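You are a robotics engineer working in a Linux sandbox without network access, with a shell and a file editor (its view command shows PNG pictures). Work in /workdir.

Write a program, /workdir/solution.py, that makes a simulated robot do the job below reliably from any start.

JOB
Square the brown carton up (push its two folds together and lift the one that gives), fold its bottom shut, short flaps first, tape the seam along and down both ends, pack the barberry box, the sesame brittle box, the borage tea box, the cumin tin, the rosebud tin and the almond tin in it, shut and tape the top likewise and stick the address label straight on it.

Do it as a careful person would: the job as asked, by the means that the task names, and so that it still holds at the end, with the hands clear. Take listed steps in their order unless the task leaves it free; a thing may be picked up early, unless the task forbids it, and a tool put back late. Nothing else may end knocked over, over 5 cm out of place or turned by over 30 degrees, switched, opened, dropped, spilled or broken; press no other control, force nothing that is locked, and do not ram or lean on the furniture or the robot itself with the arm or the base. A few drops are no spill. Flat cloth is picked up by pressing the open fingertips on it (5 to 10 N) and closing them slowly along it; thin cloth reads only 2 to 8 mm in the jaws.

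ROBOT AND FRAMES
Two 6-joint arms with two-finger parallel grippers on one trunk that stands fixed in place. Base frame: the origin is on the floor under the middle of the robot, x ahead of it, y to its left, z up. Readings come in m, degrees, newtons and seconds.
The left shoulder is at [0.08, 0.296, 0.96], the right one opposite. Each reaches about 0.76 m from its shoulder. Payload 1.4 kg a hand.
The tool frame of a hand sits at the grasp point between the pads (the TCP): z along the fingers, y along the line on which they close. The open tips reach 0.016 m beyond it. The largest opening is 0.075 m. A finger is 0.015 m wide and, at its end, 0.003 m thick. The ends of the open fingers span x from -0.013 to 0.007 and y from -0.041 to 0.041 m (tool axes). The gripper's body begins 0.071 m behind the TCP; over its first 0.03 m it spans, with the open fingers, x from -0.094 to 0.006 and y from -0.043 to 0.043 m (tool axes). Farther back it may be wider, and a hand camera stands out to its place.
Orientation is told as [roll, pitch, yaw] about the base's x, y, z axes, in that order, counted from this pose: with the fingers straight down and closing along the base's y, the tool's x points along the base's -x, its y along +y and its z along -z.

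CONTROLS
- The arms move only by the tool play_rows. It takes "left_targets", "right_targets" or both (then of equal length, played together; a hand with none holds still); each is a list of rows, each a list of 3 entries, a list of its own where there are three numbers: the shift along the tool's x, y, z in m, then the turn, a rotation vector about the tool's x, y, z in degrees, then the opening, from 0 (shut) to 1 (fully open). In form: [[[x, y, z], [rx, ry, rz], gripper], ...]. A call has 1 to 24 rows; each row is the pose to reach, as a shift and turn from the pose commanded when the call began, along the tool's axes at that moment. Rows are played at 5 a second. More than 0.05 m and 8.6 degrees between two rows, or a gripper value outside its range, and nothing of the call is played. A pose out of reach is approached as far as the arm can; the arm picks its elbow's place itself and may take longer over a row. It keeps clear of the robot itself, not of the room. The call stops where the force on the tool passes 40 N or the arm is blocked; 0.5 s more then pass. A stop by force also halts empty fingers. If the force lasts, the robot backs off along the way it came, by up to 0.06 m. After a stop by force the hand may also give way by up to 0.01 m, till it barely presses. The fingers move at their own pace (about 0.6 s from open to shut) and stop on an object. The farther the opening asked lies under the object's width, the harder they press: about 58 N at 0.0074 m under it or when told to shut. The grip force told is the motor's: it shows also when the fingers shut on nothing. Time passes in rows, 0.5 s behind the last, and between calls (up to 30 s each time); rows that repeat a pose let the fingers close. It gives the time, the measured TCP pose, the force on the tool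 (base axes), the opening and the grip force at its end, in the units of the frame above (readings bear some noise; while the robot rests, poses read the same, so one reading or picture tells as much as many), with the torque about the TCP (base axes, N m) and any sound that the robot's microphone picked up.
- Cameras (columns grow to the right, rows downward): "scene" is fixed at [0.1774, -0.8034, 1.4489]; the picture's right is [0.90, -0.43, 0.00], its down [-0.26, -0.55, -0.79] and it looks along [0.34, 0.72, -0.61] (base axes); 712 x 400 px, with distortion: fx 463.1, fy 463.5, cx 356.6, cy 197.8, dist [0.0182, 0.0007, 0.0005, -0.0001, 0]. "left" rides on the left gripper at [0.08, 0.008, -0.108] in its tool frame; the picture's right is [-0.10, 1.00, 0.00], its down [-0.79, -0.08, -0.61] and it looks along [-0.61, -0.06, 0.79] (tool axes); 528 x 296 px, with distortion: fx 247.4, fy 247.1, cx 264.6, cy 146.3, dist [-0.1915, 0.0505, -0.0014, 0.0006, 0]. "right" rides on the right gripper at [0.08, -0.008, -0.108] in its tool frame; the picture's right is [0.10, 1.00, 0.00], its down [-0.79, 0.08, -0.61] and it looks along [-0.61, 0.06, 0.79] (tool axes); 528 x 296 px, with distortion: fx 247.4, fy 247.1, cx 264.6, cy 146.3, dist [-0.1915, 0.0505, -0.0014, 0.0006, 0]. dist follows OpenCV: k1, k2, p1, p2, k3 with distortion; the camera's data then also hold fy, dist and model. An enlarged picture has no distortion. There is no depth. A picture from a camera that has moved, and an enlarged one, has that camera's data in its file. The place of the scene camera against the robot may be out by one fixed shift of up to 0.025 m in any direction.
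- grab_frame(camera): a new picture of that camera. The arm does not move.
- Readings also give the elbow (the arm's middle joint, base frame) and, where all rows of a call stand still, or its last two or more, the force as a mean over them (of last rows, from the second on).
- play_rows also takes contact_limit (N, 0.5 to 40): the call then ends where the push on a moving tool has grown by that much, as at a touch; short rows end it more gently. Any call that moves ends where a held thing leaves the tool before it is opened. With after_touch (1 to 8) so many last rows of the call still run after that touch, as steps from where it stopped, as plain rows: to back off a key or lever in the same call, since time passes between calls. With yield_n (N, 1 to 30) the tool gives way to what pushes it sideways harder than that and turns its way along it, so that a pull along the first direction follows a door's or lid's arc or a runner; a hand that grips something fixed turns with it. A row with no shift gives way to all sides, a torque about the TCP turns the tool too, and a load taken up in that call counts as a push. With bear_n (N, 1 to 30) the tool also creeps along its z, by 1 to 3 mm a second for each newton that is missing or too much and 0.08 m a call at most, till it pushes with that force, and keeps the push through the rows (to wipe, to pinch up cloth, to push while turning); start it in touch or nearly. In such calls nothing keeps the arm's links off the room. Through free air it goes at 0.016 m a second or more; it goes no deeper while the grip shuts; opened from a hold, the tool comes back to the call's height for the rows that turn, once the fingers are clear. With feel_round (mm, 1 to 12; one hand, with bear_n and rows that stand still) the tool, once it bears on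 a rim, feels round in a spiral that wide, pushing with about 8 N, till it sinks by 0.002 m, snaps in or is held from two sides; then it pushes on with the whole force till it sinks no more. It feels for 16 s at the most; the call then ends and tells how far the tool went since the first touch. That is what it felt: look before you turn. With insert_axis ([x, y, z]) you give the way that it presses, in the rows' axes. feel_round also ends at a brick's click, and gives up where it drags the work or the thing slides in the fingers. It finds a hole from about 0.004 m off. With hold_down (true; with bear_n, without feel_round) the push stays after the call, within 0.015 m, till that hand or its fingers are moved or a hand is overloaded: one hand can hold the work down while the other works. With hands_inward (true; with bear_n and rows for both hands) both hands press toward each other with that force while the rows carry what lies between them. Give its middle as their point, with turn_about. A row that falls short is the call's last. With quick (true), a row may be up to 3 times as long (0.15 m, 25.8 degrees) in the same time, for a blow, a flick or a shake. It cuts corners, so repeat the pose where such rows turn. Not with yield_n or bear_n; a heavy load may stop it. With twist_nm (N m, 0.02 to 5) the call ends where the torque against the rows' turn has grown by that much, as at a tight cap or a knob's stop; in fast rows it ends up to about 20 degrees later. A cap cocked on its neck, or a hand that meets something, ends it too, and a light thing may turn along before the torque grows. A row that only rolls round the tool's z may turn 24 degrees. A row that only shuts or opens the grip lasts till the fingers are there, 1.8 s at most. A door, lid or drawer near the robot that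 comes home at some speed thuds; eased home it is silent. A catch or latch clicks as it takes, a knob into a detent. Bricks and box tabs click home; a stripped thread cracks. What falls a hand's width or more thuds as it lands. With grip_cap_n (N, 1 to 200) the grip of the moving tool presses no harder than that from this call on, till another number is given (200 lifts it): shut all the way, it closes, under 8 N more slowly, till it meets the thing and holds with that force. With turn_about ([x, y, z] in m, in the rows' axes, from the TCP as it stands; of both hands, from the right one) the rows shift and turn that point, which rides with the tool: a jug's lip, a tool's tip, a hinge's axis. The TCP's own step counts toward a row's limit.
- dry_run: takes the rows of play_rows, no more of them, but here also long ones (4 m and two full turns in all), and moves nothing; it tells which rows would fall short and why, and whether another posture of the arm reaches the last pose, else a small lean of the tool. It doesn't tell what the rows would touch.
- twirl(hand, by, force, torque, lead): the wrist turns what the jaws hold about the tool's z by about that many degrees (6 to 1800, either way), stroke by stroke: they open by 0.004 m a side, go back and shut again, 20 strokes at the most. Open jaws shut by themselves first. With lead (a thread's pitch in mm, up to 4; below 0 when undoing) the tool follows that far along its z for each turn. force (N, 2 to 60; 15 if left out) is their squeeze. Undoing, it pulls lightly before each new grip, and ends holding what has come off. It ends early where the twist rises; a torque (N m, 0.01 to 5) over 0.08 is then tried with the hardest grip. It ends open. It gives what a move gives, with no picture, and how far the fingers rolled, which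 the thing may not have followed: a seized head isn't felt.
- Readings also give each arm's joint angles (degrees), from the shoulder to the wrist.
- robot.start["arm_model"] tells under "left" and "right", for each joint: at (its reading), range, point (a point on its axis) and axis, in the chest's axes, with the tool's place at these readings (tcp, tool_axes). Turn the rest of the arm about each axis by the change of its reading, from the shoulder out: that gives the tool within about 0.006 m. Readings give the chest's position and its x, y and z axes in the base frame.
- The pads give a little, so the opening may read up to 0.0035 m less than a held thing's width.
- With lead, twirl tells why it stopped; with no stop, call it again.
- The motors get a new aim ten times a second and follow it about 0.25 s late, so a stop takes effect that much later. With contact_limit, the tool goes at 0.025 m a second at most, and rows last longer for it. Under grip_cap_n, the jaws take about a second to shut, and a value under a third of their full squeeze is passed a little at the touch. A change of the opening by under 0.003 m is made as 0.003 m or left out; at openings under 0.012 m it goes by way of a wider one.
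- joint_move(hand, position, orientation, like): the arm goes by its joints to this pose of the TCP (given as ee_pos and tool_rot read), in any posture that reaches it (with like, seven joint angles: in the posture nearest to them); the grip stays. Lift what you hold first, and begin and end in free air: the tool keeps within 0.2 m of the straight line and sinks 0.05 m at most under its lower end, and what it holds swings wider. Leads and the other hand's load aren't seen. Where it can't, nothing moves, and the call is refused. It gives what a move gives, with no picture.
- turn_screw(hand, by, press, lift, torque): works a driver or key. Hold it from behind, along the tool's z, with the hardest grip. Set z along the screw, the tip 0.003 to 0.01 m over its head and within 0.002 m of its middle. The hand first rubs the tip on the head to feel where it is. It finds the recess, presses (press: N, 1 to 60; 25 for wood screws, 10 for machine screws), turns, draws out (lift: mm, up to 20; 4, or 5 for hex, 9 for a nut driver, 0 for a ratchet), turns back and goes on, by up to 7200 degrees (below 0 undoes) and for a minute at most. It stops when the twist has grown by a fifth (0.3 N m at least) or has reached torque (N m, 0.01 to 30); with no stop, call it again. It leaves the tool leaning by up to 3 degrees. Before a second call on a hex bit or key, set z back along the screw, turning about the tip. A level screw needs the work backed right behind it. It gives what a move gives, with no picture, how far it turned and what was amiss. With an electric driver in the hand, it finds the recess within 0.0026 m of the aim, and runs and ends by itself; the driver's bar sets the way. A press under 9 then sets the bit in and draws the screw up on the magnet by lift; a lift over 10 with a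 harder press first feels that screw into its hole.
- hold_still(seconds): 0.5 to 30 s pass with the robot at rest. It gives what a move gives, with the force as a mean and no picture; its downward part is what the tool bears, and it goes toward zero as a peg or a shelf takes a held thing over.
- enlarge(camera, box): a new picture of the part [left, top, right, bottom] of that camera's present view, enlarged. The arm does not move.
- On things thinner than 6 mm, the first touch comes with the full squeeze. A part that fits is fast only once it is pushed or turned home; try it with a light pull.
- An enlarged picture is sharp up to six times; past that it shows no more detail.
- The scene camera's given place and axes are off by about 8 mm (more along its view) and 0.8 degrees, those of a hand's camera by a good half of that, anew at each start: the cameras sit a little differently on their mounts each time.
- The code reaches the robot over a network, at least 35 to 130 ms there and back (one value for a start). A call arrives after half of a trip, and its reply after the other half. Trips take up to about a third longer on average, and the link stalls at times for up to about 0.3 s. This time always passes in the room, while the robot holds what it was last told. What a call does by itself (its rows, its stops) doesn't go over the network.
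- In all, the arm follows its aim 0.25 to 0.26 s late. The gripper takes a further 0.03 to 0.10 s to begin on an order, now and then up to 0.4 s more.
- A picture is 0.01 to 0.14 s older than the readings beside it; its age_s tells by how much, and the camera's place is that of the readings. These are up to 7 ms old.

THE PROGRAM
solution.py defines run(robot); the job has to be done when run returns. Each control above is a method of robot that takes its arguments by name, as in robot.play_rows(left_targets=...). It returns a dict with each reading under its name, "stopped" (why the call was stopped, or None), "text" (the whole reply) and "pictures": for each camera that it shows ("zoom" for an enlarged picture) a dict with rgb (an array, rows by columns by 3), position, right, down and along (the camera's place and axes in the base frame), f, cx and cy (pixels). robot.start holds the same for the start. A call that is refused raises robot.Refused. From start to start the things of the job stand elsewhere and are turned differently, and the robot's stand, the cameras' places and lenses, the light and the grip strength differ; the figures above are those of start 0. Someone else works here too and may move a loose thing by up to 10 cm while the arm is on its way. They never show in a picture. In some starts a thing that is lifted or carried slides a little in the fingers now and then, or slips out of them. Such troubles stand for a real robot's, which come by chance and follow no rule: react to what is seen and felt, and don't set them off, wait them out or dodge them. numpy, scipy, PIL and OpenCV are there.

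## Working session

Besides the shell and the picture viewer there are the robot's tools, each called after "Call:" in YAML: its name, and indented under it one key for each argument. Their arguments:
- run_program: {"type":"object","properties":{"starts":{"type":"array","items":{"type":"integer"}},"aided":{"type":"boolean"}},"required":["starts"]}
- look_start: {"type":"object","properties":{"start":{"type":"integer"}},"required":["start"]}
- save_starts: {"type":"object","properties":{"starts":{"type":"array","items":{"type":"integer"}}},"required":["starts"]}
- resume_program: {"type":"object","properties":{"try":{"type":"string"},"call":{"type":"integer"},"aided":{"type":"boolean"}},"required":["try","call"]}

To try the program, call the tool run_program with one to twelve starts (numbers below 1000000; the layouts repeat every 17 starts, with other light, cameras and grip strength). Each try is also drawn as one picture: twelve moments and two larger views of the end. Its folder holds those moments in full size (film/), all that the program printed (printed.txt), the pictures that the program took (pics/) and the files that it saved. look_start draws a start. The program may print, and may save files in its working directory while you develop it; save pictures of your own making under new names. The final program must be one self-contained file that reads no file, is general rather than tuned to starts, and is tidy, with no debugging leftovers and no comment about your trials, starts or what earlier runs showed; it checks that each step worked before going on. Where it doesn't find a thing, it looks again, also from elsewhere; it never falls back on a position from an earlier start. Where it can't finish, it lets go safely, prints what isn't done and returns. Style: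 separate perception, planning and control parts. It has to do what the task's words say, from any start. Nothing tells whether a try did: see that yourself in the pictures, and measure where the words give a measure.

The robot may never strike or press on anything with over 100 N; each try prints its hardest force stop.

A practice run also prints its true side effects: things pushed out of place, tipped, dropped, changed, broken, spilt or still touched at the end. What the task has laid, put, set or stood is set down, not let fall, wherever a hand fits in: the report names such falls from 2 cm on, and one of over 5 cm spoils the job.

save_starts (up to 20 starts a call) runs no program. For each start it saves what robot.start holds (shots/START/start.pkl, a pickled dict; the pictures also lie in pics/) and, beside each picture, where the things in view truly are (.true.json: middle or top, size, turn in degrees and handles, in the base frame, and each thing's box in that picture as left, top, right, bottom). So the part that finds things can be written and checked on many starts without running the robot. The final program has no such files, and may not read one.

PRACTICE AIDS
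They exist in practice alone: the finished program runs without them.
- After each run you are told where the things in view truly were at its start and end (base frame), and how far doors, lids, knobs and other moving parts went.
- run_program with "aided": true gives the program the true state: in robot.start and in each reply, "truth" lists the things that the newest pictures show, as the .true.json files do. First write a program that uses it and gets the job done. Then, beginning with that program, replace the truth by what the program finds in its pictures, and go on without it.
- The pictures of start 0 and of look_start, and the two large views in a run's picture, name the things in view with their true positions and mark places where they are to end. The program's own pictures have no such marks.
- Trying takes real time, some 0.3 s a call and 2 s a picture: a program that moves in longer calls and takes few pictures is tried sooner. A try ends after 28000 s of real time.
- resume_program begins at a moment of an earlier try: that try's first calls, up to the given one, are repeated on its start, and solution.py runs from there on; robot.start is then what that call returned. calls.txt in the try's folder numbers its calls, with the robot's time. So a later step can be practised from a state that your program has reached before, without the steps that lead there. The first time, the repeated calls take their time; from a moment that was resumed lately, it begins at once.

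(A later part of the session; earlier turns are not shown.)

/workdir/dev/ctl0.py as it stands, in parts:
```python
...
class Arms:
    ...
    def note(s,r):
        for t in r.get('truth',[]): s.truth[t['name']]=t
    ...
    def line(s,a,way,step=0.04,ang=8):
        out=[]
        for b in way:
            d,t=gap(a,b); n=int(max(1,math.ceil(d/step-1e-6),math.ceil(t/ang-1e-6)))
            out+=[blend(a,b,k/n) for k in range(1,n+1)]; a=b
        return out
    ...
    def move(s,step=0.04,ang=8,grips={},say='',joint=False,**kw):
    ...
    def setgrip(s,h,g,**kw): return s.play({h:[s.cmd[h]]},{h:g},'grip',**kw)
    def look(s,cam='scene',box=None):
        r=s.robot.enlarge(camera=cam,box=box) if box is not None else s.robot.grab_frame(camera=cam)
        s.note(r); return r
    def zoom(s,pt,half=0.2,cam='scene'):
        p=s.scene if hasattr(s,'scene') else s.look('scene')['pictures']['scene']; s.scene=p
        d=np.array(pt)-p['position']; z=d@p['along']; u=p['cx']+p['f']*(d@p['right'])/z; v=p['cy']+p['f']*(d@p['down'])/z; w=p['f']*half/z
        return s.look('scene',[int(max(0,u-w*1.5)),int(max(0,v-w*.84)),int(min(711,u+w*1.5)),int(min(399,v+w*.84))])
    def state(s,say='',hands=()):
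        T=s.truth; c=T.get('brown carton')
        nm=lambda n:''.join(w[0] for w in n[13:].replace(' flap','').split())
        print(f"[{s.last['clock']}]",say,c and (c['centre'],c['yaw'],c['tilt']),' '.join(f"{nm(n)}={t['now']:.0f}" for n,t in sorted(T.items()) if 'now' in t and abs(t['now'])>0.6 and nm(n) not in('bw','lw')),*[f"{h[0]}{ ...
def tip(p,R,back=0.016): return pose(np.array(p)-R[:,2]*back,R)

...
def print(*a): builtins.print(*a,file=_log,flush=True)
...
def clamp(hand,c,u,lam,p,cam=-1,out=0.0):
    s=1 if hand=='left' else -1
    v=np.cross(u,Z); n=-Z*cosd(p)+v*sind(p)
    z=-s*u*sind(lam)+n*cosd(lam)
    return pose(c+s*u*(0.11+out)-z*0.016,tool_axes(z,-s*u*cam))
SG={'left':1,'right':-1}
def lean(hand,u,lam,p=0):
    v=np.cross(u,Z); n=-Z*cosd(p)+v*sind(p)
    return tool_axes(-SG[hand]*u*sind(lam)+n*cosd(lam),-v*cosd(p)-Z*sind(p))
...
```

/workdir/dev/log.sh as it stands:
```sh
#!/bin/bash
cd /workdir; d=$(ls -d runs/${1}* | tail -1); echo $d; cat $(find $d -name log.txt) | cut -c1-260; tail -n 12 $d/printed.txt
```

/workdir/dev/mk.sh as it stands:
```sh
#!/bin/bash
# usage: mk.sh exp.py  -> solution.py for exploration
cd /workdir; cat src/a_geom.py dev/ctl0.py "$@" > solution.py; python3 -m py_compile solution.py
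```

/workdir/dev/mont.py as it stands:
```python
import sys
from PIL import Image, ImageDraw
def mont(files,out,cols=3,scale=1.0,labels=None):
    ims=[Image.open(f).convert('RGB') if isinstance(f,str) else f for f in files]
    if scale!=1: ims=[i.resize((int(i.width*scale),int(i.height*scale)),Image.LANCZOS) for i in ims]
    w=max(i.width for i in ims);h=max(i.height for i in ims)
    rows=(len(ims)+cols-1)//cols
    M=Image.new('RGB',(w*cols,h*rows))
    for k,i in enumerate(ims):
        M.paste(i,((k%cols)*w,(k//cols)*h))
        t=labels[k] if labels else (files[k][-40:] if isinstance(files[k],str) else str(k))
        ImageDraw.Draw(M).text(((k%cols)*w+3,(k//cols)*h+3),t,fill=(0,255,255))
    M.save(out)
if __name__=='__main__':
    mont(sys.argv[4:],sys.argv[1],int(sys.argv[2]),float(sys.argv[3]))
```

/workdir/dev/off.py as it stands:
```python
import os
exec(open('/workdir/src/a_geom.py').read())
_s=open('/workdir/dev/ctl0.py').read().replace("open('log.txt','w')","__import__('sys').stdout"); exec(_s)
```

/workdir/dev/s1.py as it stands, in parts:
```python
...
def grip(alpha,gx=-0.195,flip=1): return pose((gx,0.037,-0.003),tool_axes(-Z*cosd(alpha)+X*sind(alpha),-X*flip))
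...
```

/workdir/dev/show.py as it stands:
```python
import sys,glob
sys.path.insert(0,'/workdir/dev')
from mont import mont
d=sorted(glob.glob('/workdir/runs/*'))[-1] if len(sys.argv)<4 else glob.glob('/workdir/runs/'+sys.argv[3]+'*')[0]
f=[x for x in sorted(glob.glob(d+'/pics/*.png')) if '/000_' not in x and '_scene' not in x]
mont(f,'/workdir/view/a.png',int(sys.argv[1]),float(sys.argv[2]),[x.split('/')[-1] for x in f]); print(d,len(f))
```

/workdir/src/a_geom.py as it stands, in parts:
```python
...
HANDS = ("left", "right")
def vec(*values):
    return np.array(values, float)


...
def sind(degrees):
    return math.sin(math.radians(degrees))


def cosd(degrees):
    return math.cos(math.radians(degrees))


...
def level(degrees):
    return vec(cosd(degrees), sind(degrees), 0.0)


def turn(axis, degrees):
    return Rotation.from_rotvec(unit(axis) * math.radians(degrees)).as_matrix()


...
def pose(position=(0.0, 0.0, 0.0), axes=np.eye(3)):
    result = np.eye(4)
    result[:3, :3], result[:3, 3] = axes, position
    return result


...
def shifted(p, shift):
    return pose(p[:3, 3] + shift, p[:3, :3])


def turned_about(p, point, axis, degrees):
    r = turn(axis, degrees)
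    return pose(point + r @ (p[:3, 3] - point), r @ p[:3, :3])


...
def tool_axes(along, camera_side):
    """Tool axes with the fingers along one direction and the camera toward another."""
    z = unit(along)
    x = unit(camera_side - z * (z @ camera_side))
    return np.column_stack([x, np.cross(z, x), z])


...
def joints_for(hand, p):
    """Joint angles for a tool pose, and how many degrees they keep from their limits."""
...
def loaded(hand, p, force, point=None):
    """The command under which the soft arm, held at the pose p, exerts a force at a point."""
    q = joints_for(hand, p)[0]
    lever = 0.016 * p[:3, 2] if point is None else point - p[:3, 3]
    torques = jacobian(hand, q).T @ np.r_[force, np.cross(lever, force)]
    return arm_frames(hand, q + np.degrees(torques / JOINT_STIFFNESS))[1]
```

View /workdir/view/a.png

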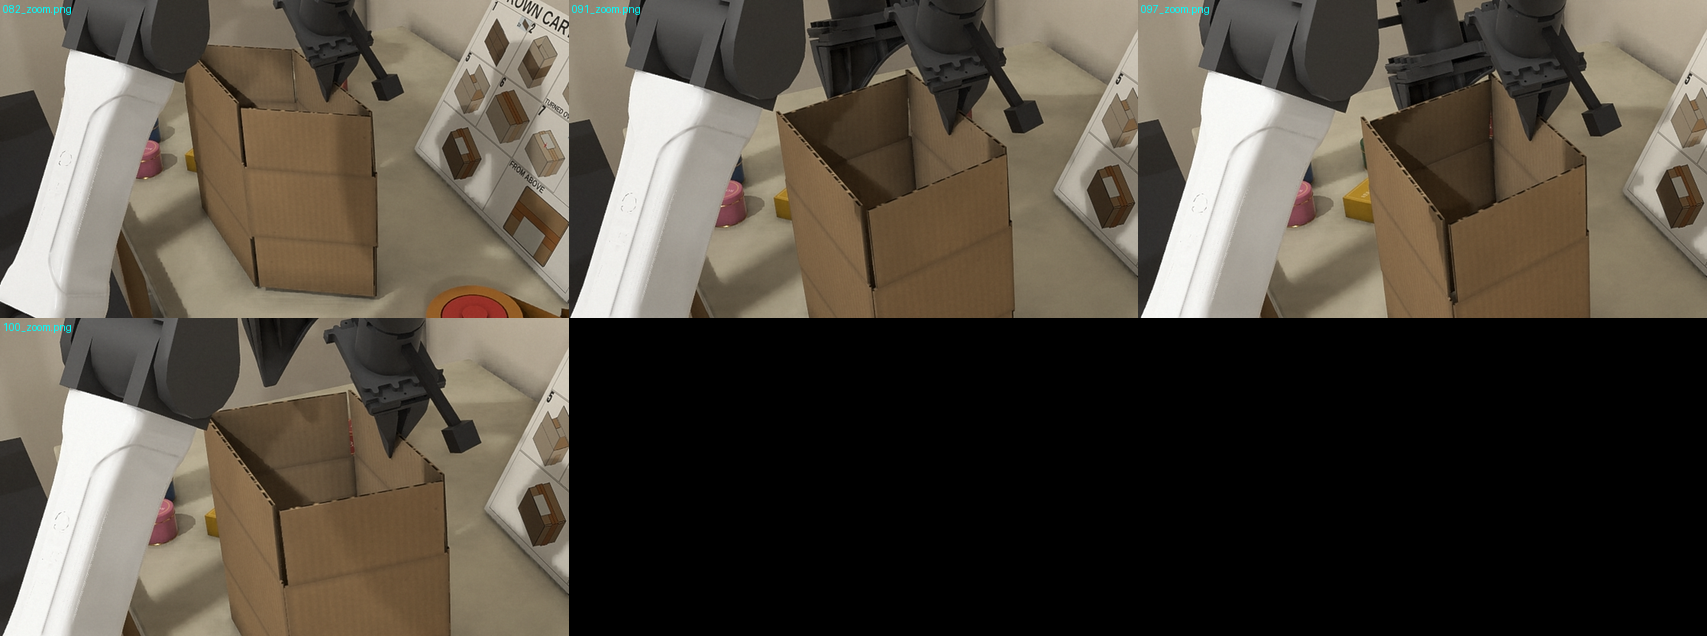

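```bash
cd /workdir
tail -n 1 runs/019_start13/calls.txt; cat >> dev/ctl0.py <<'E'
def side(hand,u,lam,cam=1): return clamp(hand,vec(0,0,0),u,lam,0,cam)[:3,:3]
def centre(A):
    T=A.truth; return (np.array(T['brown carton']['centre'])+T['brown carton back wall']['centre'])/2
E
python3 - <<'E'
exec(open('/workdir/dev/off.py').read())
for c in (vec(.38,0,0),vec(.45,0.03,0)):
 for lam in (25,40,55):
  print(c,lam,[[round(joints_for(h,tip(c+SG[h]*level(yaw)*a+Z*z,side(h,level(yaw),lam)))[1]) for a,z in((.2,1.02),(.19,.975),(.11,.975),(.05,.91),(.07,.87)) ] for yaw in(90,105) for h in HANDS])
E
cat > dev/e3.py <<'E'
def run(robot):
    A=Arms(robot); A.look('scene'); A.state('start',HANDS); A.grip['right']=0.0
    A.setgrip('right',0.5); A.move(right=shifted(A.cmd['right'],Z*0.05-Y*0.03)); A.state('let go')
    c=centre(A); c[2]=0.915; u=level(A.truth['brown carton']['yaw']+180); v=np.cross(u,Z); print(c,u)
    R={h:side(h,u,40) for h in HANDS}
    A.move(**{h:tip(c+SG[h]*u*0.19+Z*0.11,R[h]) for h in HANDS},joint=True,grips={'left':1,'right':1})
    A.move(**{h:tip(c+SG[h]*u*0.17+Z*0.062,R[h]) for h in HANDS})
    def P(h,a,F,r=0.062):
        s=SG[h]*u; n=s*cosd(a)+Z*sind(a)
        return loaded(h,tip(c+s*0.107-s*r*sind(a)+Z*r*cosd(a)+n*0.003,R[h]),-n*F)
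    for a,F in((0,0),(0,3),(5,5),(20,5),(35,5),(50,5),(70,4),(90,4),(110,4),(130,4),(145,4)):
        A.move(**{h:P(h,a,F,0.062 if a<100 else 0.05) for h in HANDS},step=0.008); A.state((a,F),HANDS)
        if a in(35,130): A.zoom(c,0.2)
    A.move(**{h:[P(h,100,0,0.05),P(h,70,0),tip(c+SG[h]*u*0.13+Z*0.1,R[h])] for h in HANDS},step=0.01); A.state('up')
    A.zoom(c,0.2)
    A.last=robot.hold_still(seconds=5); A.note(A.last); A.state('5s')
E
dev/mk.sh dev/e3.py
```

```text
82 108.3 s hold_still
[0.38 0.   0.  ] 25 [[5, 17, 14, 3, 7], [5, 17, 14, 3, 7], [13, 11, -7, -16, -13], [-9, 3, 11, 22, 25]]
[0.38 0.   0.  ] 40 [[7, 18, 19, 6, 10], [7, 18, 19, 6, 10], [20, 18, -4, -16, -13], [-13, 0, 12, 27, 31]]
[0.38 0.   0.  ] 55 [[5, 17, 23, 6, 11], [5, 17, 23, 6, 11], [25, 25, -5, -20, -16], [-19, -7, 10, 33, 33]]
[0.45 0.03 0.  ] 25 [[-3, 9, 15, 12, 15], [2, 14, 12, 3, 6], [11, 17, 2, -7, -4], [-25, -15, -3, 18, 24]]
[0.45 0.03 0.  ] 40 [[-3, 9, 21, 15, 19], [7, 18, 15, 5, 8], [17, 23, 5, -6, -3], [-28, -18, 1, 24, 29]]
[0.45 0.03 0.  ] 55 [[-5, 6, 25, 17, 22], [8, 20, 17, 3, 7], [21, 29, 4, -10, -6], [-34, -29, 1, 28, 30]]
```

Call:
resume_program:
  try: "019_start13"
  call: 82
  aided: true

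```text
start 13: the program ran to its end; ended at 144 s after 23 calls; force stops 0; side effects: pc carton front bottom is still touched; pc carton front top is still touched; picture: runs/020_start13/film.png
truly, at the start (base frame, m): brown carton middle [0.398, 0.084, 0.742], turned -90.0 degrees; barberry box middle [0.627, 0.404, 0.758], turned -34.0 degrees; brown carton inside top [0.353, 0.084, 0.818], turned -90.0 degrees; sesame brittle box middle [0.387, 0.292, 0.755], turned 38.0 degrees; borage tea box middle [0.587, 0.266, 0.76], turned -62.0 degrees; cumin tin middle [0.424, 0.397, 0.759], turned -56.0 degrees; rosebud tin middle [0.282, 0.316, 0.76], turned 137.0 degrees; almond tin middle [0.305, 0.409, 0.76], turned -60.0 degrees; address label middle [0.558, -0.449, 0.815], turned -81.0 degrees; brown carton back bottom flap middle [0.308, -0.065, 0.751], turned to 0.0 degrees (shut 90.0, open 0.0); brown carton right bottom flap middle [0.311, -0.1, 0.744], turned to -0.0 degrees (shut 90.0, open 0.0); brown carton front bottom flap middle [0.309, 0.085, 0.742], turned to 0.0 degrees (shut 90.0, open 0.0); brown carton left bottom flap middle [0.313, 0.12, 0.748], turned to 0.0 degrees (shut 90.0, open 0.0); brown carton back wall middle [0.397, -0.066, 0.751], turned to 178.0 degrees (shut 90.0, open 0.0); brown carton right wall middle [0.396, -0.101, 0.744], turned to 2.0 degrees (shut 90.0, open 0.0); brown carton left wall middle [0.398, 0.119, 0.748], turned to 2.0 degrees (shut 90.0, open 0.0)
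truly, at the end (base frame, m): brown carton middle [0.272, -0.014, 0.896], turned -76.0 degrees; barberry box middle [0.627, 0.404, 0.758], turned -34.0 degrees; sesame brittle box middle [0.387, 0.292, 0.755], turned 38.0 degrees; borage tea box middle [0.587, 0.266, 0.76], turned -62.0 degrees; cumin tin middle [0.424, 0.397, 0.759], turned -56.0 degrees; rosebud tin middle [0.282, 0.316, 0.76], turned 137.0 degrees; almond tin middle [0.305, 0.409, 0.76], turned -60.0 degrees; address label middle [0.558, -0.449, 0.815], turned -81.0 degrees; brown carton right bottom flap middle [0.402, -0.159, 0.925], turned to 1.0 degrees (shut 90.0, open 0.0); brown carton left bottom flap middle [0.351, 0.057, 0.924], turned to 1.4 degrees (shut 90.0, open 0.0); brown carton front bottom flap middle [0.332, 0.0, 0.96], turned to -0.8 degrees (shut 90.0, open 0.0); brown carton back bottom flap middle [0.426, -0.101, 0.895], turned to 0.3 degrees (shut 90.0, open 0.0); brown carton right wall middle [0.344, -0.173, 0.865], turned to 36.5 degrees (shut 90.0, open 0.0); brown carton left wall middle [0.294, 0.043, 0.862], turned to 36.5 degrees (shut 90.0, open 0.0); brown carton back wall middle [0.366, -0.115, 0.831], turned to 143.5 degrees (shut 90.0, open 0.0); brown carton right top flap middle [0.287, -0.187, 0.804], turned to 0.2 degrees (shut 90.0, open 0.0)
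truly, parts that move: brown carton back bottom flap turns from 90 (shut) to 0 (open) degrees: 0 at the start, -8.4 to 2.8 on the way, 0.3 at the end; brown carton right bottom flap turns from 90 (shut) to 0 (open) degrees: -0 at the start, -0 to 9 on the way, 1 at the end; brown carton front bottom flap turns from 90 (shut) to 0 (open) degrees: 0 at the start, -9.7 to 1 on the way, -0.8 at the end; brown carton left bottom flap turns from 90 (shut) to 0 (open) degrees: 0 at the start, 0 to 10.3 on the way, 1.4 at the end; brown carton back wall turns from 90 (shut) to 0 (open) degrees: 178 at the start, 74.1 to 178 on the way, 143.5 at the end; brown carton right wall turns from 90 (shut) to 0 (open) degrees: 2 at the start, 2 to 101.5 on the way, 36.5 at the end; brown carton left wall turns from 90 (shut) to 0 (open) degrees: 2 at the start, 2 to 105.9 on the way, 36.5 at the end; brown carton back top flap turns from 90 (shut) to 0 (open) degrees: 1.2 at the start, 1.2 to 1.2 on the way, 1.2 at the end
```

```bash
cd /workdir; dev/log.sh; python3 dev/show.py 3 0.8
```

```text
runs/020_start13
[108.3] start ([0.306, -0.013, 0.866], -91.0, 90) bb=2 fb=1 lb=1 rw=83 l[0.3742 0.0701 1.0328] F[-1.3 -0.3 -1.1] r[ 0.4572 -0.0388  0.9744] F[-1.1 -2.4  2.2]
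[110.5] let go ([0.308, -0.004, 0.866], -88.0, 90) fb=1 lb=1 rw=74
[ 0.3825 -0.023   0.915 ] [-0.0349  0.9994  0.    ]
[120.4] (0, 0) ([0.266, 0.011, 0.866], -81.0, 90) fb=1 lb=3 rb=3 rw=58 l[0.3782 0.0993 0.9891] F[ 0.1  0.2 -0.5] r[ 0.3896 -0.1381  0.9834] F[ 1.1 -1.   0.3]
[121.4] (0, 3) ([0.254, 0.014, 0.866], -76.0, 90) lb=3 rb=3 rw=54 l[0.3769 0.0925 0.9926] F[-0.2  0.4 -0.6] r[ 0.3874 -0.1323  0.9845] F[ 0.7 -0.4 -1. ]
[122.4] (5, 5) ([0.249, 0.019, 0.866], -73.0, 90) fb=-1 lb=4 rb=3 rw=49 l[0.3763 0.0842 0.9956] F[-0.5  1.9  0.1] r[ 0.3867 -0.1261  0.986 ] F[ 4.9 -3.4  0.1]
[123.6] (20, 5) ([0.261, 0.039, 0.866], -69.0, 90) bb=-1 fb=-4 lb=6 rb=3 rw=34 l[0.3753 0.0694 0.9961] F[-2.7  3.1  2.9] r[ 0.3885 -0.1124  0.9793] F[ 2.3 -1.8  0.8]
[124.8] (35, 5) ([0.258, 0.051, 0.866], -67.0, 90) bb=-2 fb=-2 lb=4 rb=4 rw=28 l[0.3751 0.0567 0.984 ] F[1.5 2.7 3.8] r[ 0.3847 -0.0984  0.9728] F[-0.7 -2.   0.8]
  !! margin left 0.9724412756739582 [array([ -20.,   13.,  111.,   41.,  -36., -117.])]
[126.2] (50, 5) ([0.264, 0.059, 0.866], -66.0, 90) bb=-3 fb=-4 lb=6 rb=4 rw=22 l[0.3728 0.0457 0.9736] F[0.9 0.6 3. ] r[ 0.3851 -0.0897  0.9592] F[-2.2 -2.5  0.2]
  !! margin left -1.2097216590833284 [array([ -21.,   15.,  113.,   37.,  -34., -119.])]
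[127.4]  l [0.3743 0.0411 0.9649] err[-0.4  0.1 29.9] 4.3d F[-0.5  3.1  8.5] w0.0746 r [ 0.3849 -0.0813  0.9404] err[5.1 4.6 3.4] 2.3d F[-3.9 -1.9  2.6] w0.075  left hand out of reach, approached as far as the arm can: row 3 (row 3: joint 6 at its end (1 is at
[127.4] (70, 4) ([0.273, 0.066, 0.866], -66.0, 90) bb=-4 fb=-6 lb=7 rb=4 rw=18 l[0.3743 0.0411 0.9649] F[-0.5  3.1  8.5] r[ 0.3849 -0.0813  0.9404] F[-3.9 -1.9  2.6]
  !! margin left -2.075240739352367 [array([ -22.,   17.,  116.,   32.,  -33., -120.])]
[129.3]  l [0.3746 0.0409 0.9438] err[ 0.4  0.2 33.7] 5.3d F[-1.2  6.3 13.1] w0.0746 r [ 0.3931 -0.0777  0.9358] err[13.6  7.6 23.1] 6.1d F[ 1.2 -3.6 10.1] w0.075  left hand out of reach, approached as far as the arm can: row 6 (row 6: joint 6 at its end (1 is
[129.3] (90, 4) ([0.281, 0.072, 0.866], -65.0, 90) bb=-7 fb=-9 lb=10 rb=8 rw=13 l[0.3746 0.0409 0.9438] F[-1.2  6.3 13.1] r[ 0.3931 -0.0777  0.9358] F[ 1.2 -3.6 10.1]
  !! margin left 0.5080462848331848 [array([ -19.,   18.,  119.,   30.,  -33., -117.])]
[131.3] (110, 4) ([0.282, 0.072, 0.867], -65.0, 90) bb=-8 fb=-10 lb=10 rb=8 rw=13 l[0.375  0.0418 0.9351] F[-2.9  9.4 26.1] r[ 0.3948 -0.0815  0.9313] F[-0.8  2.6 16.7]
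[132.5] (130, 4) ([0.286, 0.075, 0.867], -65.0, 91) bb=-8 fb=-9 lb=10 rb=9 rw=12 l[0.3782 0.0435 0.9344] F[-5.3  3.1 24.8] r[ 0.3998 -0.0829  0.9264] F[-3.1  8.1 18. ]
[133.6] (145, 4) ([0.285, 0.074, 0.867], -65.0, 91) bb=-8 fb=-9 lb=10 rb=9 rw=13 l[0.3793 0.0456 0.9349] F[-4.6 -1.4 27.2] r[ 0.3997 -0.0861  0.9238] F[ 0.6 12.1 19.3]
  !! margin left -1.2097517568503093 [array([ -20.,   16.,  117.,   30.,  -37., -118.])]
[138.6] up ([0.272, -0.015, 0.896], -76.0, 134) fb=-1 lb=1 rb=1 rw=36
[144.3] 5s ([0.272, -0.014, 0.896], -76.0, 134) fb=-1 lb=1 rb=1 rw=36
/workdir/runs/020_start13 3
```

View /workdir/view/a.png

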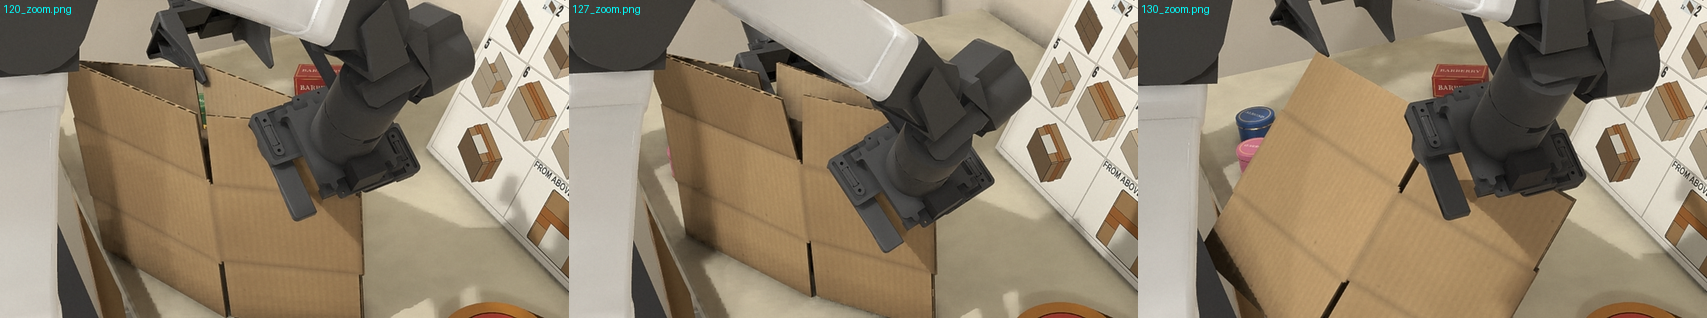

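```bash
cd /workdir
python3 - <<'E'
exec(open('/workdir/dev/off.py').read())
def twist(h,hinge,u,a,beta,r=0.055):
    s=SG[h]*u; v=np.cross(u,Z); d=Z*cosd(a)-s*sind(a)
    return pose(hinge+d*r,tool_axes(-d*cosd(beta)+v*sind(beta),-v))
for h,hg in (('left',vec(.36,.086,.915)),('right',vec(.36,-.134,.915)),('right',vec(.42,-.1,.915))):
  for beta in(0,15,30):
    print(h,beta,[round(joints_for(h,twist(h,hg,Y,a,beta,r))[1]) for a,r in((0,.11),(0,.055),(20,.055),(40,.055),(50,.055),(60,.055))])
E
```

```text
left 0 [-8, 7, -17, -39, -49, -65]
left 15 [10, 23, 3, -32, -40, -48]
left 30 [27, 40, 21, -3, -19, -42]
right 0 [-4, 9, -7, -34, -45, -51]
right 15 [13, 26, 10, -11, -24, -47]
right 30 [30, 42, 27, 8, -4, -18]
right 0 [-24, -3, -26, -61, -78, -94]
right 15 [6, 20, -1, -28, -44, -62]
right 30 [28, 41, 23, -1, -24, -34]
```

```bash
cd /workdir; cat >> dev/ctl0.py <<'E'
def twist(h,hinge,u,a,beta,r=0.055):
    s=SG[h]*u; v=np.cross(u,Z); d=Z*cosd(a)-s*sind(a)
    return pose(hinge+d*r,tool_axes(-d*cosd(beta)+v*sind(beta),-v))
E
cat > dev/e3.py <<'E'
def run(robot):
    A=Arms(robot); A.look('scene'); A.state('start',HANDS); A.grip['right']=0.0
    A.setgrip('right',0.2); A.move(right=shifted(A.cmd['right'],-Y*0.085-Z*0.005)); A.setgrip('right',0.0); A.state('regrip')
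    T=A.truth; bk=np.array(T['brown carton back wall']['centre']); th=T['brown carton right wall']['now']
    u=level(T['brown carton']['yaw']+180); D=bk+u*0.108; D[2]=0.915
    def G(th,a,r=0.055):
        uu=turn(Z,th-90)@u; return twist('left',D-np.cross(uu,Z)*0.08,uu,a,30,r)
    A.move(left=G(th,0,0.115),joint=True,grips={'left':0.5})
    A.move(left=G(th,0)); A.setgrip('left',0,grip_cap_n=25);A.setgrip('left',0); A.state('pinched',['left'])
    A.move(left=[G(t,0) for t in np.linspace(th,90,6)]); A.state('square',['left']); A.zoom(D,0.25)
    for a in(10,20,30,36):
        A.move(left=G(90,a),ang=4); A.state(a,['left']); print(A.last['left_wrist_torque'])
    A.zoom(D,0.25)
    A.setgrip('left',1.0); A.state('open'); A.move(left=G(90,15,0.12)); A.state('clear'); A.zoom(D,0.25)
E
dev/mk.sh dev/e3.py
```

```text
(no output)
```

Call:
resume_program:
  try: "018_start13"
  call: 65
  aided: true

```text
start 13: the program ran to its end; ended at 105 s after 19 calls; force stops 0; side effects: pc carton back bottom is still touched; picture: runs/021_start13/film.png
truly, at the start (base frame, m): brown carton middle [0.398, 0.084, 0.742], turned -90.0 degrees; barberry box middle [0.627, 0.404, 0.758], turned -34.0 degrees; brown carton inside top [0.353, 0.084, 0.818], turned -90.0 degrees; sesame brittle box middle [0.387, 0.292, 0.755], turned 38.0 degrees; borage tea box middle [0.587, 0.266, 0.76], turned -62.0 degrees; cumin tin middle [0.424, 0.397, 0.759], turned -56.0 degrees; rosebud tin middle [0.282, 0.316, 0.76], turned 137.0 degrees; almond tin middle [0.305, 0.409, 0.76], turned -60.0 degrees; address label middle [0.558, -0.449, 0.815], turned -81.0 degrees; brown carton back bottom flap middle [0.308, -0.065, 0.751], turned to 0.0 degrees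 (shut 90.0, open 0.0); brown carton right bottom flap middle [0.311, -0.1, 0.744], turned to -0.0 degrees (shut 90.0, open 0.0); brown carton front bottom flap middle [0.309, 0.085, 0.742], turned to 0.0 degrees (shut 90.0, open 0.0); brown carton left bottom flap middle [0.313, 0.12, 0.748], turned to 0.0 degrees (shut 90.0, open 0.0); brown carton back wall middle [0.397, -0.066, 0.751], turned to 178.0 degrees (shut 90.0, open 0.0); brown carton right wall middle [0.396, -0.101, 0.744], turned to 2.0 degrees (shut 90.0, open 0.0); brown carton left wall middle [0.398, 0.119, 0.748], turned to 2.0 degrees (shut 90.0, open 0.0)
truly, at the end (base frame, m): brown carton middle [0.307, -0.009, 0.866], turned -90.0 degrees; barberry box middle [0.627, 0.404, 0.758], turned -34.0 degrees; sesame brittle box middle [0.387, 0.292, 0.755], turned 38.0 degrees; borage tea box middle [0.587, 0.266, 0.76], turned -62.0 degrees; cumin tin middle [0.424, 0.397, 0.759], turned -56.0 degrees; rosebud tin middle [0.282, 0.316, 0.76], turned 137.0 degrees; almond tin middle [0.305, 0.409, 0.76], turned -60.0 degrees; address label middle [0.558, -0.449, 0.815], turned -81.0 degrees; brown carton back bottom flap middle [0.457, -0.033, 0.955], turned to 2.1 degrees (shut 90.0, open 0.0); brown carton right bottom flap middle [0.382, -0.133, 0.951], turned to -0.2 degrees (shut 90.0, open 0.0); brown carton left bottom flap middle [0.383, 0.082, 0.95], turned to 13.8 degrees (shut 90.0, open 0.0); brown carton front bottom flap middle [0.307, -0.009, 0.955], turned to 0.5 degrees (shut 90.0, open 0.0); brown carton right wall middle [0.382, -0.133, 0.866], turned to 81.1 degrees (shut 90.0, open 0.0); brown carton back wall middle [0.459, -0.033, 0.867], turned to 98.9 degrees (shut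 90.0, open 0.0); brown carton left wall middle [0.384, 0.091, 0.866], turned to 81.1 degrees (shut 90.0, open 0.0); brown carton right top flap middle [0.382, -0.133, 0.782], turned to 0.7 degrees (shut 90.0, open 0.0)
truly, parts that move: brown carton back bottom flap turns from 90 (shut) to 0 (open) degrees: 0 at the start, -0.1 to 2.8 on the way, 2.1 at the end; brown carton right bottom flap turns from 90 (shut) to 0 (open) degrees: -0 at the start, -0.2 to -0 on the way, -0.2 at the end; brown carton front bottom flap turns from 90 (shut) to 0 (open) degrees: 0 at the start, 0 to 1 on the way, 0.5 at the end; brown carton left bottom flap turns from 90 (shut) to 0 (open) degrees: 0 at the start, 0 to 33.1 on the way, 13.8 at the end; brown carton back wall turns from 90 (shut) to 0 (open) degrees: 178 at the start, 88.7 to 178 on the way, 98.9 at the end; brown carton right wall turns from 90 (shut) to 0 (open) degrees: 2 at the start, 2 to 91.3 on the way, 81.1 at the end; brown carton left wall turns from 90 (shut) to 0 (open) degrees: 2 at the start, 2 to 91.3 on the way, 81.1 at the end; brown carton back top flap turns from 90 (shut) to 0 (open) degrees: 1.2 at the start, 1.2 to 1.2 on the way, 1.2 at the end
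```

```bash
cd /workdir; dev/log.sh; python3 dev/show.py 4 0.65
```

```text
runs/021_start13
[84.1] start ([0.328, 0.067, 0.869], -90.0, 91) bb=3 bt=1 fb=1 rw=52 l[0.3019 0.3002 0.981 ] F[ 0.9 -0.4  0. ] r[ 0.4535 -0.0281  0.9762] F[-4.3 -1.3 -0.1]
[88.2] regrip ([0.334, 0.057, 0.866], -91.0, 90) bb=2 bt=1 fb=1 rt=1 rw=54
[95.3] pinched ([0.332, 0.054, 0.866], -90.0, 90) bb=2 bt=1 fb=1 rt=1 rw=56 l[0.3956 0.1258 0.9696] F[-1.   0.8 -0.8]
[97.1] square ([0.304, -0.031, 0.867], -90.0, 90) bb=2 bt=1 fb=1 rt=1 rw=90 l[0.3792 0.0823 0.9704] F[-3.1  3.5 -0.3]
[98.5] 10 ([0.305, -0.033, 0.866], -90.0, 90) bb=2 bt=1 fb=1 lb=9 rt=1 rw=90 l[0.3796 0.0724 0.9706] F[-3.6  6.3  0.6]
[-0.15, -0.1, -0.07]
[99.9] 20 ([0.305, -0.035, 0.866], -90.0, 90) bb=2 bt=1 fb=1 lb=18 rt=1 rw=91 l[0.3805 0.063  0.97  ] F[-2.2  5.9 -0.2]
[-0.24, -0.09, -0.05]
[101.2] 30 ([0.305, -0.035, 0.866], -90.0, 90) bb=2 bt=1 fb=1 lb=27 rt=1 rw=91 l[0.3805 0.0537 0.9674] F[-3.4  7.7 -1. ]
[-0.22, -0.11, -0.1]
[102.2] 36 ([0.305, -0.036, 0.866], -90.0, 90) bb=2 bt=1 fb=1 lb=33 rt=1 rw=91 l[0.381  0.0487 0.9656] F[-1.7  4.1  0.9]
[-0.22, 0.01, -0.01]
[103.5] open ([0.306, -0.016, 0.866], -90.0, 90) bb=2 bt=1 fb=1 lb=14 rt=1 rw=84
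[104.7] clear ([0.307, -0.009, 0.866], -90.0, 90) bb=2 bt=1 lb=14 rt=1 rw=81
/workdir/runs/021_start13 4
```

View /workdir/view/a.png

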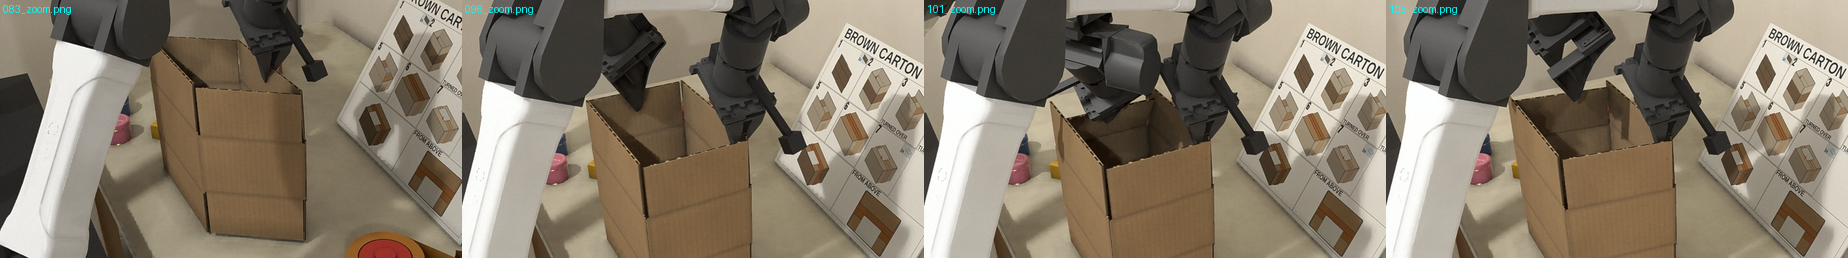

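```bash
cd /workdir
grep -n "" runs/021_start13/calls.txt | tail -n 8; cat > dev/e3.py <<'E'
def run(robot):
    A=Arms(robot); A.look('scene'); A.state('start',HANDS); A.grip['right']=0.0; A.grip['left']=0.0
    c=centre(A); c[2]=0.915; u=level(A.truth['brown carton']['yaw']+180); v=np.cross(u,Z); print(c,u)
    A.move(left=shifted(turned_about(A.cmd['left'],c+u*0.107,v,-10),-Z*0.006))
    A.setgrip('right',0.5); A.move(right=shifted(A.cmd['right'],-Y*0.07+Z*0.02)); A.state('let go',HANDS)
    h='right'; R=lean(h,u,30); s=-u
    def P(a,F,r=0.06):
        n=s*cosd(a)+Z*sind(a)
        return loaded(h,tip(c+s*0.107-s*r*sind(a)+Z*r*cosd(a)+n*0.003,R),-n*F-Z*F*0.3)
    A.move(right=shifted(P(0,0),s*0.03),grips={'right':0})
    for a,F in((0,0),(5,3),(20,4),(35,4),(50,4),(70,4),(90,4),(110,4),(130,4),(145,4)):
        A.move(right=P(a,F,0.06 if a<100 else 0.05),step=0.008); A.state((a,F),HANDS[1:])
        if a in(35,130): A.zoom(c,0.2)
    A.move(right=[P(100,0,0.05),P(70,0),tip(c+s*0.13+Z*0.1,R)],step=0.01); A.state('up')
    A.zoom(c,0.2)
    A.last=robot.hold_still(seconds=5); A.note(A.last); A.state('5s')
E
dev/mk.sh dev/e3.py
```

```text
77:77 98.5 s play_rows
78:78 99.9 s play_rows
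79:79 101.2 s play_rows
80:80 102.2 s play_rows
81:81 102.3 s enlarge
82:82 103.5 s play_rows
83:83 104.7 s play_rows
84:84 104.8 s enlarge
```

Call:
resume_program:
  try: "021_start13"
  call: 80
  aided: true

```text
start 13: the program ran to its end; ended at 131 s after 21 calls; force stops 0; side effects: pc carton left bottom is still touched; picture: runs/022_start13/film.png
truly, at the start (base frame, m): brown carton middle [0.398, 0.084, 0.742], turned -90.0 degrees; barberry box middle [0.627, 0.404, 0.758], turned -34.0 degrees; brown carton inside top [0.353, 0.084, 0.818], turned -90.0 degrees; sesame brittle box middle [0.387, 0.292, 0.755], turned 38.0 degrees; borage tea box middle [0.587, 0.266, 0.76], turned -62.0 degrees; cumin tin middle [0.424, 0.397, 0.759], turned -56.0 degrees; rosebud tin middle [0.282, 0.316, 0.76], turned 137.0 degrees; almond tin middle [0.305, 0.409, 0.76], turned -60.0 degrees; address label middle [0.558, -0.449, 0.815], turned -81.0 degrees; brown carton back bottom flap middle [0.308, -0.065, 0.751], turned to 0.0 degrees (shut 90.0, open 0.0); brown carton right bottom flap middle [0.311, -0.1, 0.744], turned to -0.0 degrees (shut 90.0, open 0.0); brown carton front bottom flap middle [0.309, 0.085, 0.742], turned to 0.0 degrees (shut 90.0, open 0.0); brown carton left bottom flap middle [0.313, 0.12, 0.748], turned to 0.0 degrees (shut 90.0, open 0.0); brown carton back wall middle [0.397, -0.066, 0.751], turned to 178.0 degrees (shut 90.0, open 0.0); brown carton right wall middle [0.396, -0.101, 0.744], turned to 2.0 degrees (shut 90.0, open 0.0); brown carton left wall middle [0.398, 0.119, 0.748], turned to 2.0 degrees (shut 90.0, open 0.0)
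truly, at the end (base frame, m): brown carton middle [0.324, -0.026, 0.866], turned -80.0 degrees; barberry box middle [0.627, 0.404, 0.758], turned -34.0 degrees; brown carton inside top [0.399, -0.014, 0.911], turned -80.0 degrees; sesame brittle box middle [0.387, 0.292, 0.755], turned 38.0 degrees; borage tea box middle [0.587, 0.266, 0.76], turned -62.0 degrees; cumin tin middle [0.424, 0.397, 0.759], turned -56.0 degrees; rosebud tin middle [0.282, 0.316, 0.76], turned 137.0 degrees; almond tin middle [0.305, 0.409, 0.76], turned -60.0 degrees; address label middle [0.558, -0.449, 0.815], turned -81.0 degrees; brown carton left bottom flap middle [0.383, 0.07, 0.947], turned to 26.4 degrees (shut 90.0, open 0.0); brown carton left wall middle [0.382, 0.087, 0.866], turned to 82.5 degrees (shut 90.0, open 0.0); brown carton front bottom flap middle [0.323, -0.026, 0.955], turned to -1.5 degrees (shut 90.0, open 0.0); brown carton right bottom flap middle [0.418, -0.111, 0.944], turned to 36.3 degrees (shut 90.0, open 0.0); brown carton back bottom flap middle [0.481, -0.019, 0.955], turned to -6.6 degrees (shut 90.0, open 0.0); brown carton back wall middle [0.477, -0.02, 0.866], turned to 97.5 degrees (shut 90.0, open 0.0); brown carton right wall middle [0.419, -0.133, 0.866], turned to 82.5 degrees (shut 90.0, open 0.0)
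truly, parts that move: brown carton back bottom flap turns from 90 (shut) to 0 (open) degrees: 0 at the start, -18.8 to 2.8 on the way, -6.6 at the end; brown carton right bottom flap turns from 90 (shut) to 0 (open) degrees: -0 at the start, -21.2 to 66.3 on the way, 36.3 at the end; brown carton front bottom flap turns from 90 (shut) to 0 (open) degrees: 0 at the start, -2.8 to 1 on the way, -1.5 at the end; brown carton left bottom flap turns from 90 (shut) to 0 (open) degrees: 0 at the start, 0 to 33.1 on the way, 26.4 at the end; brown carton back wall turns from 90 (shut) to 0 (open) degrees: 178 at the start, 88.4 to 178 on the way, 97.5 at the end; brown carton right wall turns from 90 (shut) to 0 (open) degrees: 2 at the start, 2 to 91.6 on the way, 82.5 at the end; brown carton left wall turns from 90 (shut) to 0 (open) degrees: 2 at the start, 2 to 91.6 on the way, 82.5 at the end; brown carton back top flap turns from 90 (shut) to 0 (open) degrees: 1.2 at the start, 1.2 to 1.2 on the way, 1.2 at the end
```

```bash
cd /workdir; dev/log.sh; python3 dev/show.py 4 0.65
```

```text
runs/022_start13
[102.2] start ([0.305, -0.036, 0.866], -90.0, 90) bb=2 fb=1 lb=33 rw=91 l[0.3808 0.0486 0.9658] F[-1.3  2.9  0.9] r[ 0.4579 -0.1154  0.9647] F[-0.5 -0.2 -0.2]
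[ 0.382  -0.0345  0.915 ] [0. 1. 0.]
[105.3] let go ([0.314, -0.037, 0.866], -86.0, 90) bb=1 fb=1 lb=24 rb=-21 rw=86 l[0.3823 0.0557 0.9674] F[-3.2  3.4  2.5] r[ 0.4585 -0.1699  0.9833] F[5.1 3.6 3.8]
[109.7] (0, 0) ([0.322, -0.039, 0.867], -82.0, 90) bb=-2 fb=-1 lb=24 rb=2 rw=81 r[ 0.3827 -0.1598  0.9868] F[ 0.4 -2.7  0.2]
[110.7] (5, 3) ([0.325, -0.037, 0.867], -80.0, 90) bb=-2 fb=-2 lb=24 rb=10 rw=80 r[ 0.3838 -0.1491  0.9879] F[-0.1 -3.2  1.6]
[111.9] (20, 4) ([0.325, -0.031, 0.867], -79.0, 90) bb=-2 fb=-2 lb=25 rb=17 rw=79 r[ 0.3857 -0.135   0.9862] F[ 0.7 -4.   2.5]
[112.9] (35, 4) ([0.326, -0.026, 0.866], -79.0, 90) bb=-2 fb=-3 lb=26 rb=24 rw=79 r[ 0.385  -0.1248  0.9796] F[ 0.5 -4.2  2.3]
[114.3] (50, 4) ([0.326, -0.026, 0.866], -79.0, 90) bb=-6 fb=-3 lb=26 rb=37 rw=79 r[ 0.3851 -0.1138  0.9729] F[ 4.7 -2.9  6.6]
[115.5] (70, 4) ([0.326, -0.026, 0.866], -79.0, 90) bb=-11 fb=-3 lb=26 rb=52 rw=79 r[ 0.3845 -0.1034  0.9619] F[-3.7 -4.6  7.5]
[116.7] (90, 4) ([0.327, -0.026, 0.866], -79.0, 90) bb=-16 fb=-2 lb=26 rb=61 rw=80 r[ 0.3851 -0.0982  0.9531] F[ 2.9 -5.6 15.5]
[118.1] (110, 4) ([0.327, -0.026, 0.866], -79.0, 90) bb=-16 fb=-2 lb=26 rb=64 rw=80 r[ 0.3854 -0.0985  0.9498] F[ 0.6 -2.6 17.6]
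[119.3] (130, 4) ([0.327, -0.026, 0.866], -79.0, 90) bb=-18 fb=-2 lb=26 rb=66 rw=80 r[ 0.3862 -0.0989  0.9469] F[-0.6 -2.4 20.3]
[120.4] (145, 4) ([0.327, -0.026, 0.866], -79.0, 90) bb=-19 fb=-2 lb=26 rb=66 rw=80 r[ 0.3871 -0.1002  0.9456] F[-1.6 -0.5 20.4]
[125.2] up ([0.324, -0.026, 0.866], -80.0, 90) bb=-7 fb=-2 lb=26 rb=36 rw=83
[131.0] 5s ([0.324, -0.026, 0.866], -80.0, 90) bb=-7 fb=-2 lb=26 rb=36 rw=82
/workdir/runs/022_start13 3
```

View /workdir/view/a.png

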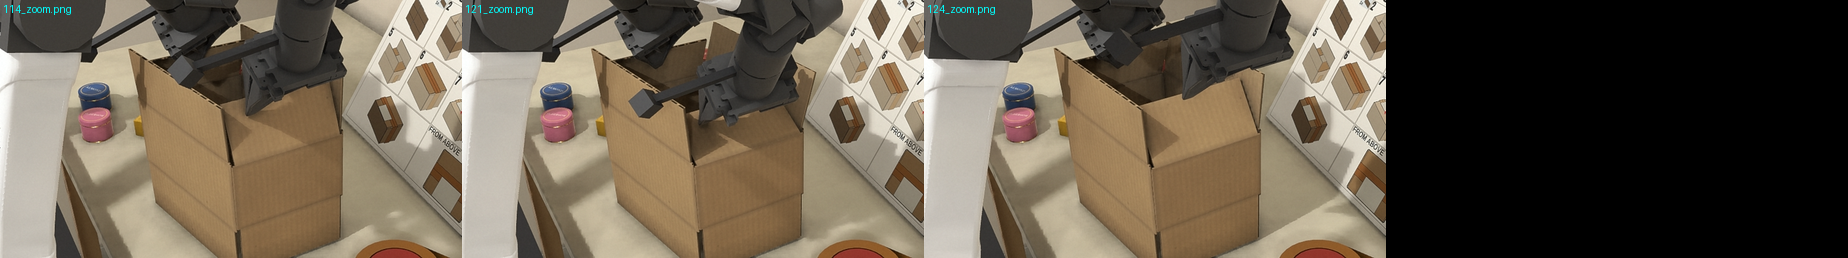

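```bash
cd /workdir
tail -n 1 runs/022_start13/calls.txt; cat > dev/e3.py <<'E'
def run(robot):
    A=Arms(robot); A.look('scene'); A.state('start',HANDS); A.grip['right']=0.0; A.grip['left']=0.0
    T=A.truth; g=np.array(T['brown carton right wall']['centre']); g[2]=0.915; u=level(92); v=np.cross(u,Z)
    h='right'; R=lean(h,u,15); s=-u
    def P(a,F,r=0.06,dv=0):
        n=s*cosd(a)+Z*sind(a)
        return loaded(h,tip(g-v*(0.046+dv)-s*r*sind(a)+Z*r*cosd(a)+n*0.003,R),-n*F)
    A.move(right=shifted(P(30,0),Z*0.015))
    for a,F,dv in((36,1,0),(50,3,0.005),(70,4,0.015),(90,5,0.02),(110,5,0.02),(130,5,0.02),(150,5,0.02)):
        A.move(right=P(a,F,0.06 if a<100 else 0.05,dv),step=0.008); A.state((a,F),HANDS[1:])
        if a in(90,150): A.zoom(g,0.2)
    A.move(right=[P(100,0,0.05,0.02),P(70,0,0.06,0.02),P(0,0,0.1)],step=0.01); A.state('up')
    A.zoom(g,0.2)
E
dev/mk.sh dev/e3.py
```

```text
101 131.0 s hold_still
```

Call:
resume_program:
  try: "022_start13"
  call: 101
  aided: true

```text
start 13: the program ran to its end; ended at 142 s after 14 calls; force stops 0; side effects: pc carton left bottom is still touched; pc carton right bottom is still touched; picture: runs/023_start13/film.png
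truly, at the start (base frame, m): brown carton middle [0.398, 0.084, 0.742], turned -90.0 degrees; barberry box middle [0.627, 0.404, 0.758], turned -34.0 degrees; brown carton inside top [0.353, 0.084, 0.818], turned -90.0 degrees; sesame brittle box middle [0.387, 0.292, 0.755], turned 38.0 degrees; borage tea box middle [0.587, 0.266, 0.76], turned -62.0 degrees; cumin tin middle [0.424, 0.397, 0.759], turned -56.0 degrees; rosebud tin middle [0.282, 0.316, 0.76], turned 137.0 degrees; almond tin middle [0.305, 0.409, 0.76], turned -60.0 degrees; address label middle [0.558, -0.449, 0.815], turned -81.0 degrees; brown carton back bottom flap middle [0.308, -0.065, 0.751], turned to 0.0 degrees (shut 90.0, open 0.0); brown carton right bottom flap middle [0.311, -0.1, 0.744], turned to -0.0 degrees (shut 90.0, open 0.0); brown carton front bottom flap middle [0.309, 0.085, 0.742], turned to 0.0 degrees (shut 90.0, open 0.0); brown carton left bottom flap middle [0.313, 0.12, 0.748], turned to 0.0 degrees (shut 90.0, open 0.0); brown carton back wall middle [0.397, -0.066, 0.751], turned to 178.0 degrees (shut 90.0, open 0.0); brown carton right wall middle [0.396, -0.101, 0.744], turned to 2.0 degrees (shut 90.0, open 0.0); brown carton left wall middle [0.398, 0.119, 0.748], turned to 2.0 degrees (shut 90.0, open 0.0)
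truly, at the end (base frame, m): brown carton middle [0.323, -0.026, 0.866], turned -80.0 degrees; barberry box middle [0.627, 0.404, 0.758], turned -34.0 degrees; sesame brittle box middle [0.387, 0.292, 0.755], turned 38.0 degrees; borage tea box middle [0.587, 0.266, 0.76], turned -62.0 degrees; rosebud tin middle [0.282, 0.316, 0.76], turned 137.0 degrees; almond tin middle [0.305, 0.409, 0.76], turned -60.0 degrees; address label middle [0.558, -0.449, 0.815], turned -81.0 degrees; brown carton left bottom flap middle [0.383, 0.07, 0.947], turned to 26.3 degrees (shut 90.0, open 0.0); brown carton right bottom flap middle [0.417, -0.098, 0.928], turned to 67.3 degrees (shut 90.0, open 0.0); brown carton front bottom flap middle [0.322, -0.026, 0.955], turned to -1.5 degrees (shut 90.0, open 0.0); brown carton left wall middle [0.382, 0.087, 0.866], turned to 82.5 degrees (shut 90.0, open 0.0); brown carton right wall middle [0.419, -0.134, 0.866], turned to 82.5 degrees (shut 90.0, open 0.0); brown carton back bottom flap middle [0.486, -0.019, 0.954], turned to -13.4 degrees (shut 90.0, open 0.0); brown carton back wall middle [0.477, -0.02, 0.866], turned to 97.5 degrees (shut 90.0, open 0.0); brown carton right top flap middle [0.418, -0.133, 0.782], turned to 0.7 degrees (shut 90.0, open 0.0); brown carton left top flap middle [0.382, 0.088, 0.782], turned to -1.3 degrees (shut 90.0, open 0.0)
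truly, parts that move: brown carton back bottom flap turns from 90 (shut) to 0 (open) degrees: 0 at the start, -18.8 to 2.1 on the way, -13.4 at the end; brown carton right bottom flap turns from 90 (shut) to 0 (open) degrees: -0 at the start, -21.2 to 67.3 on the way, 67.3 at the end; brown carton front bottom flap turns from 90 (shut) to 0 (open) degrees: 0 at the start, -2.8 to 0.8 on the way, -1.5 at the end; brown carton left bottom flap turns from 90 (shut) to 0 (open) degrees: 0 at the start, 0 to 33.1 on the way, 26.3 at the end; brown carton back wall turns from 90 (shut) to 0 (open) degrees: 178 at the start, 88.4 to 178 on the way, 97.5 at the end; brown carton right wall turns from 90 (shut) to 0 (open) degrees: 2 at the start, 2 to 91.6 on the way, 82.5 at the end; brown carton left wall turns from 90 (shut) to 0 (open) degrees: 2 at the start, 2 to 91.6 on the way, 82.5 at the end; brown carton left top flap turns from 90 (shut) to 0 (open) degrees: -1.3 at the start, -1.3 to -1.3 on the way, -1.3 at the end
```

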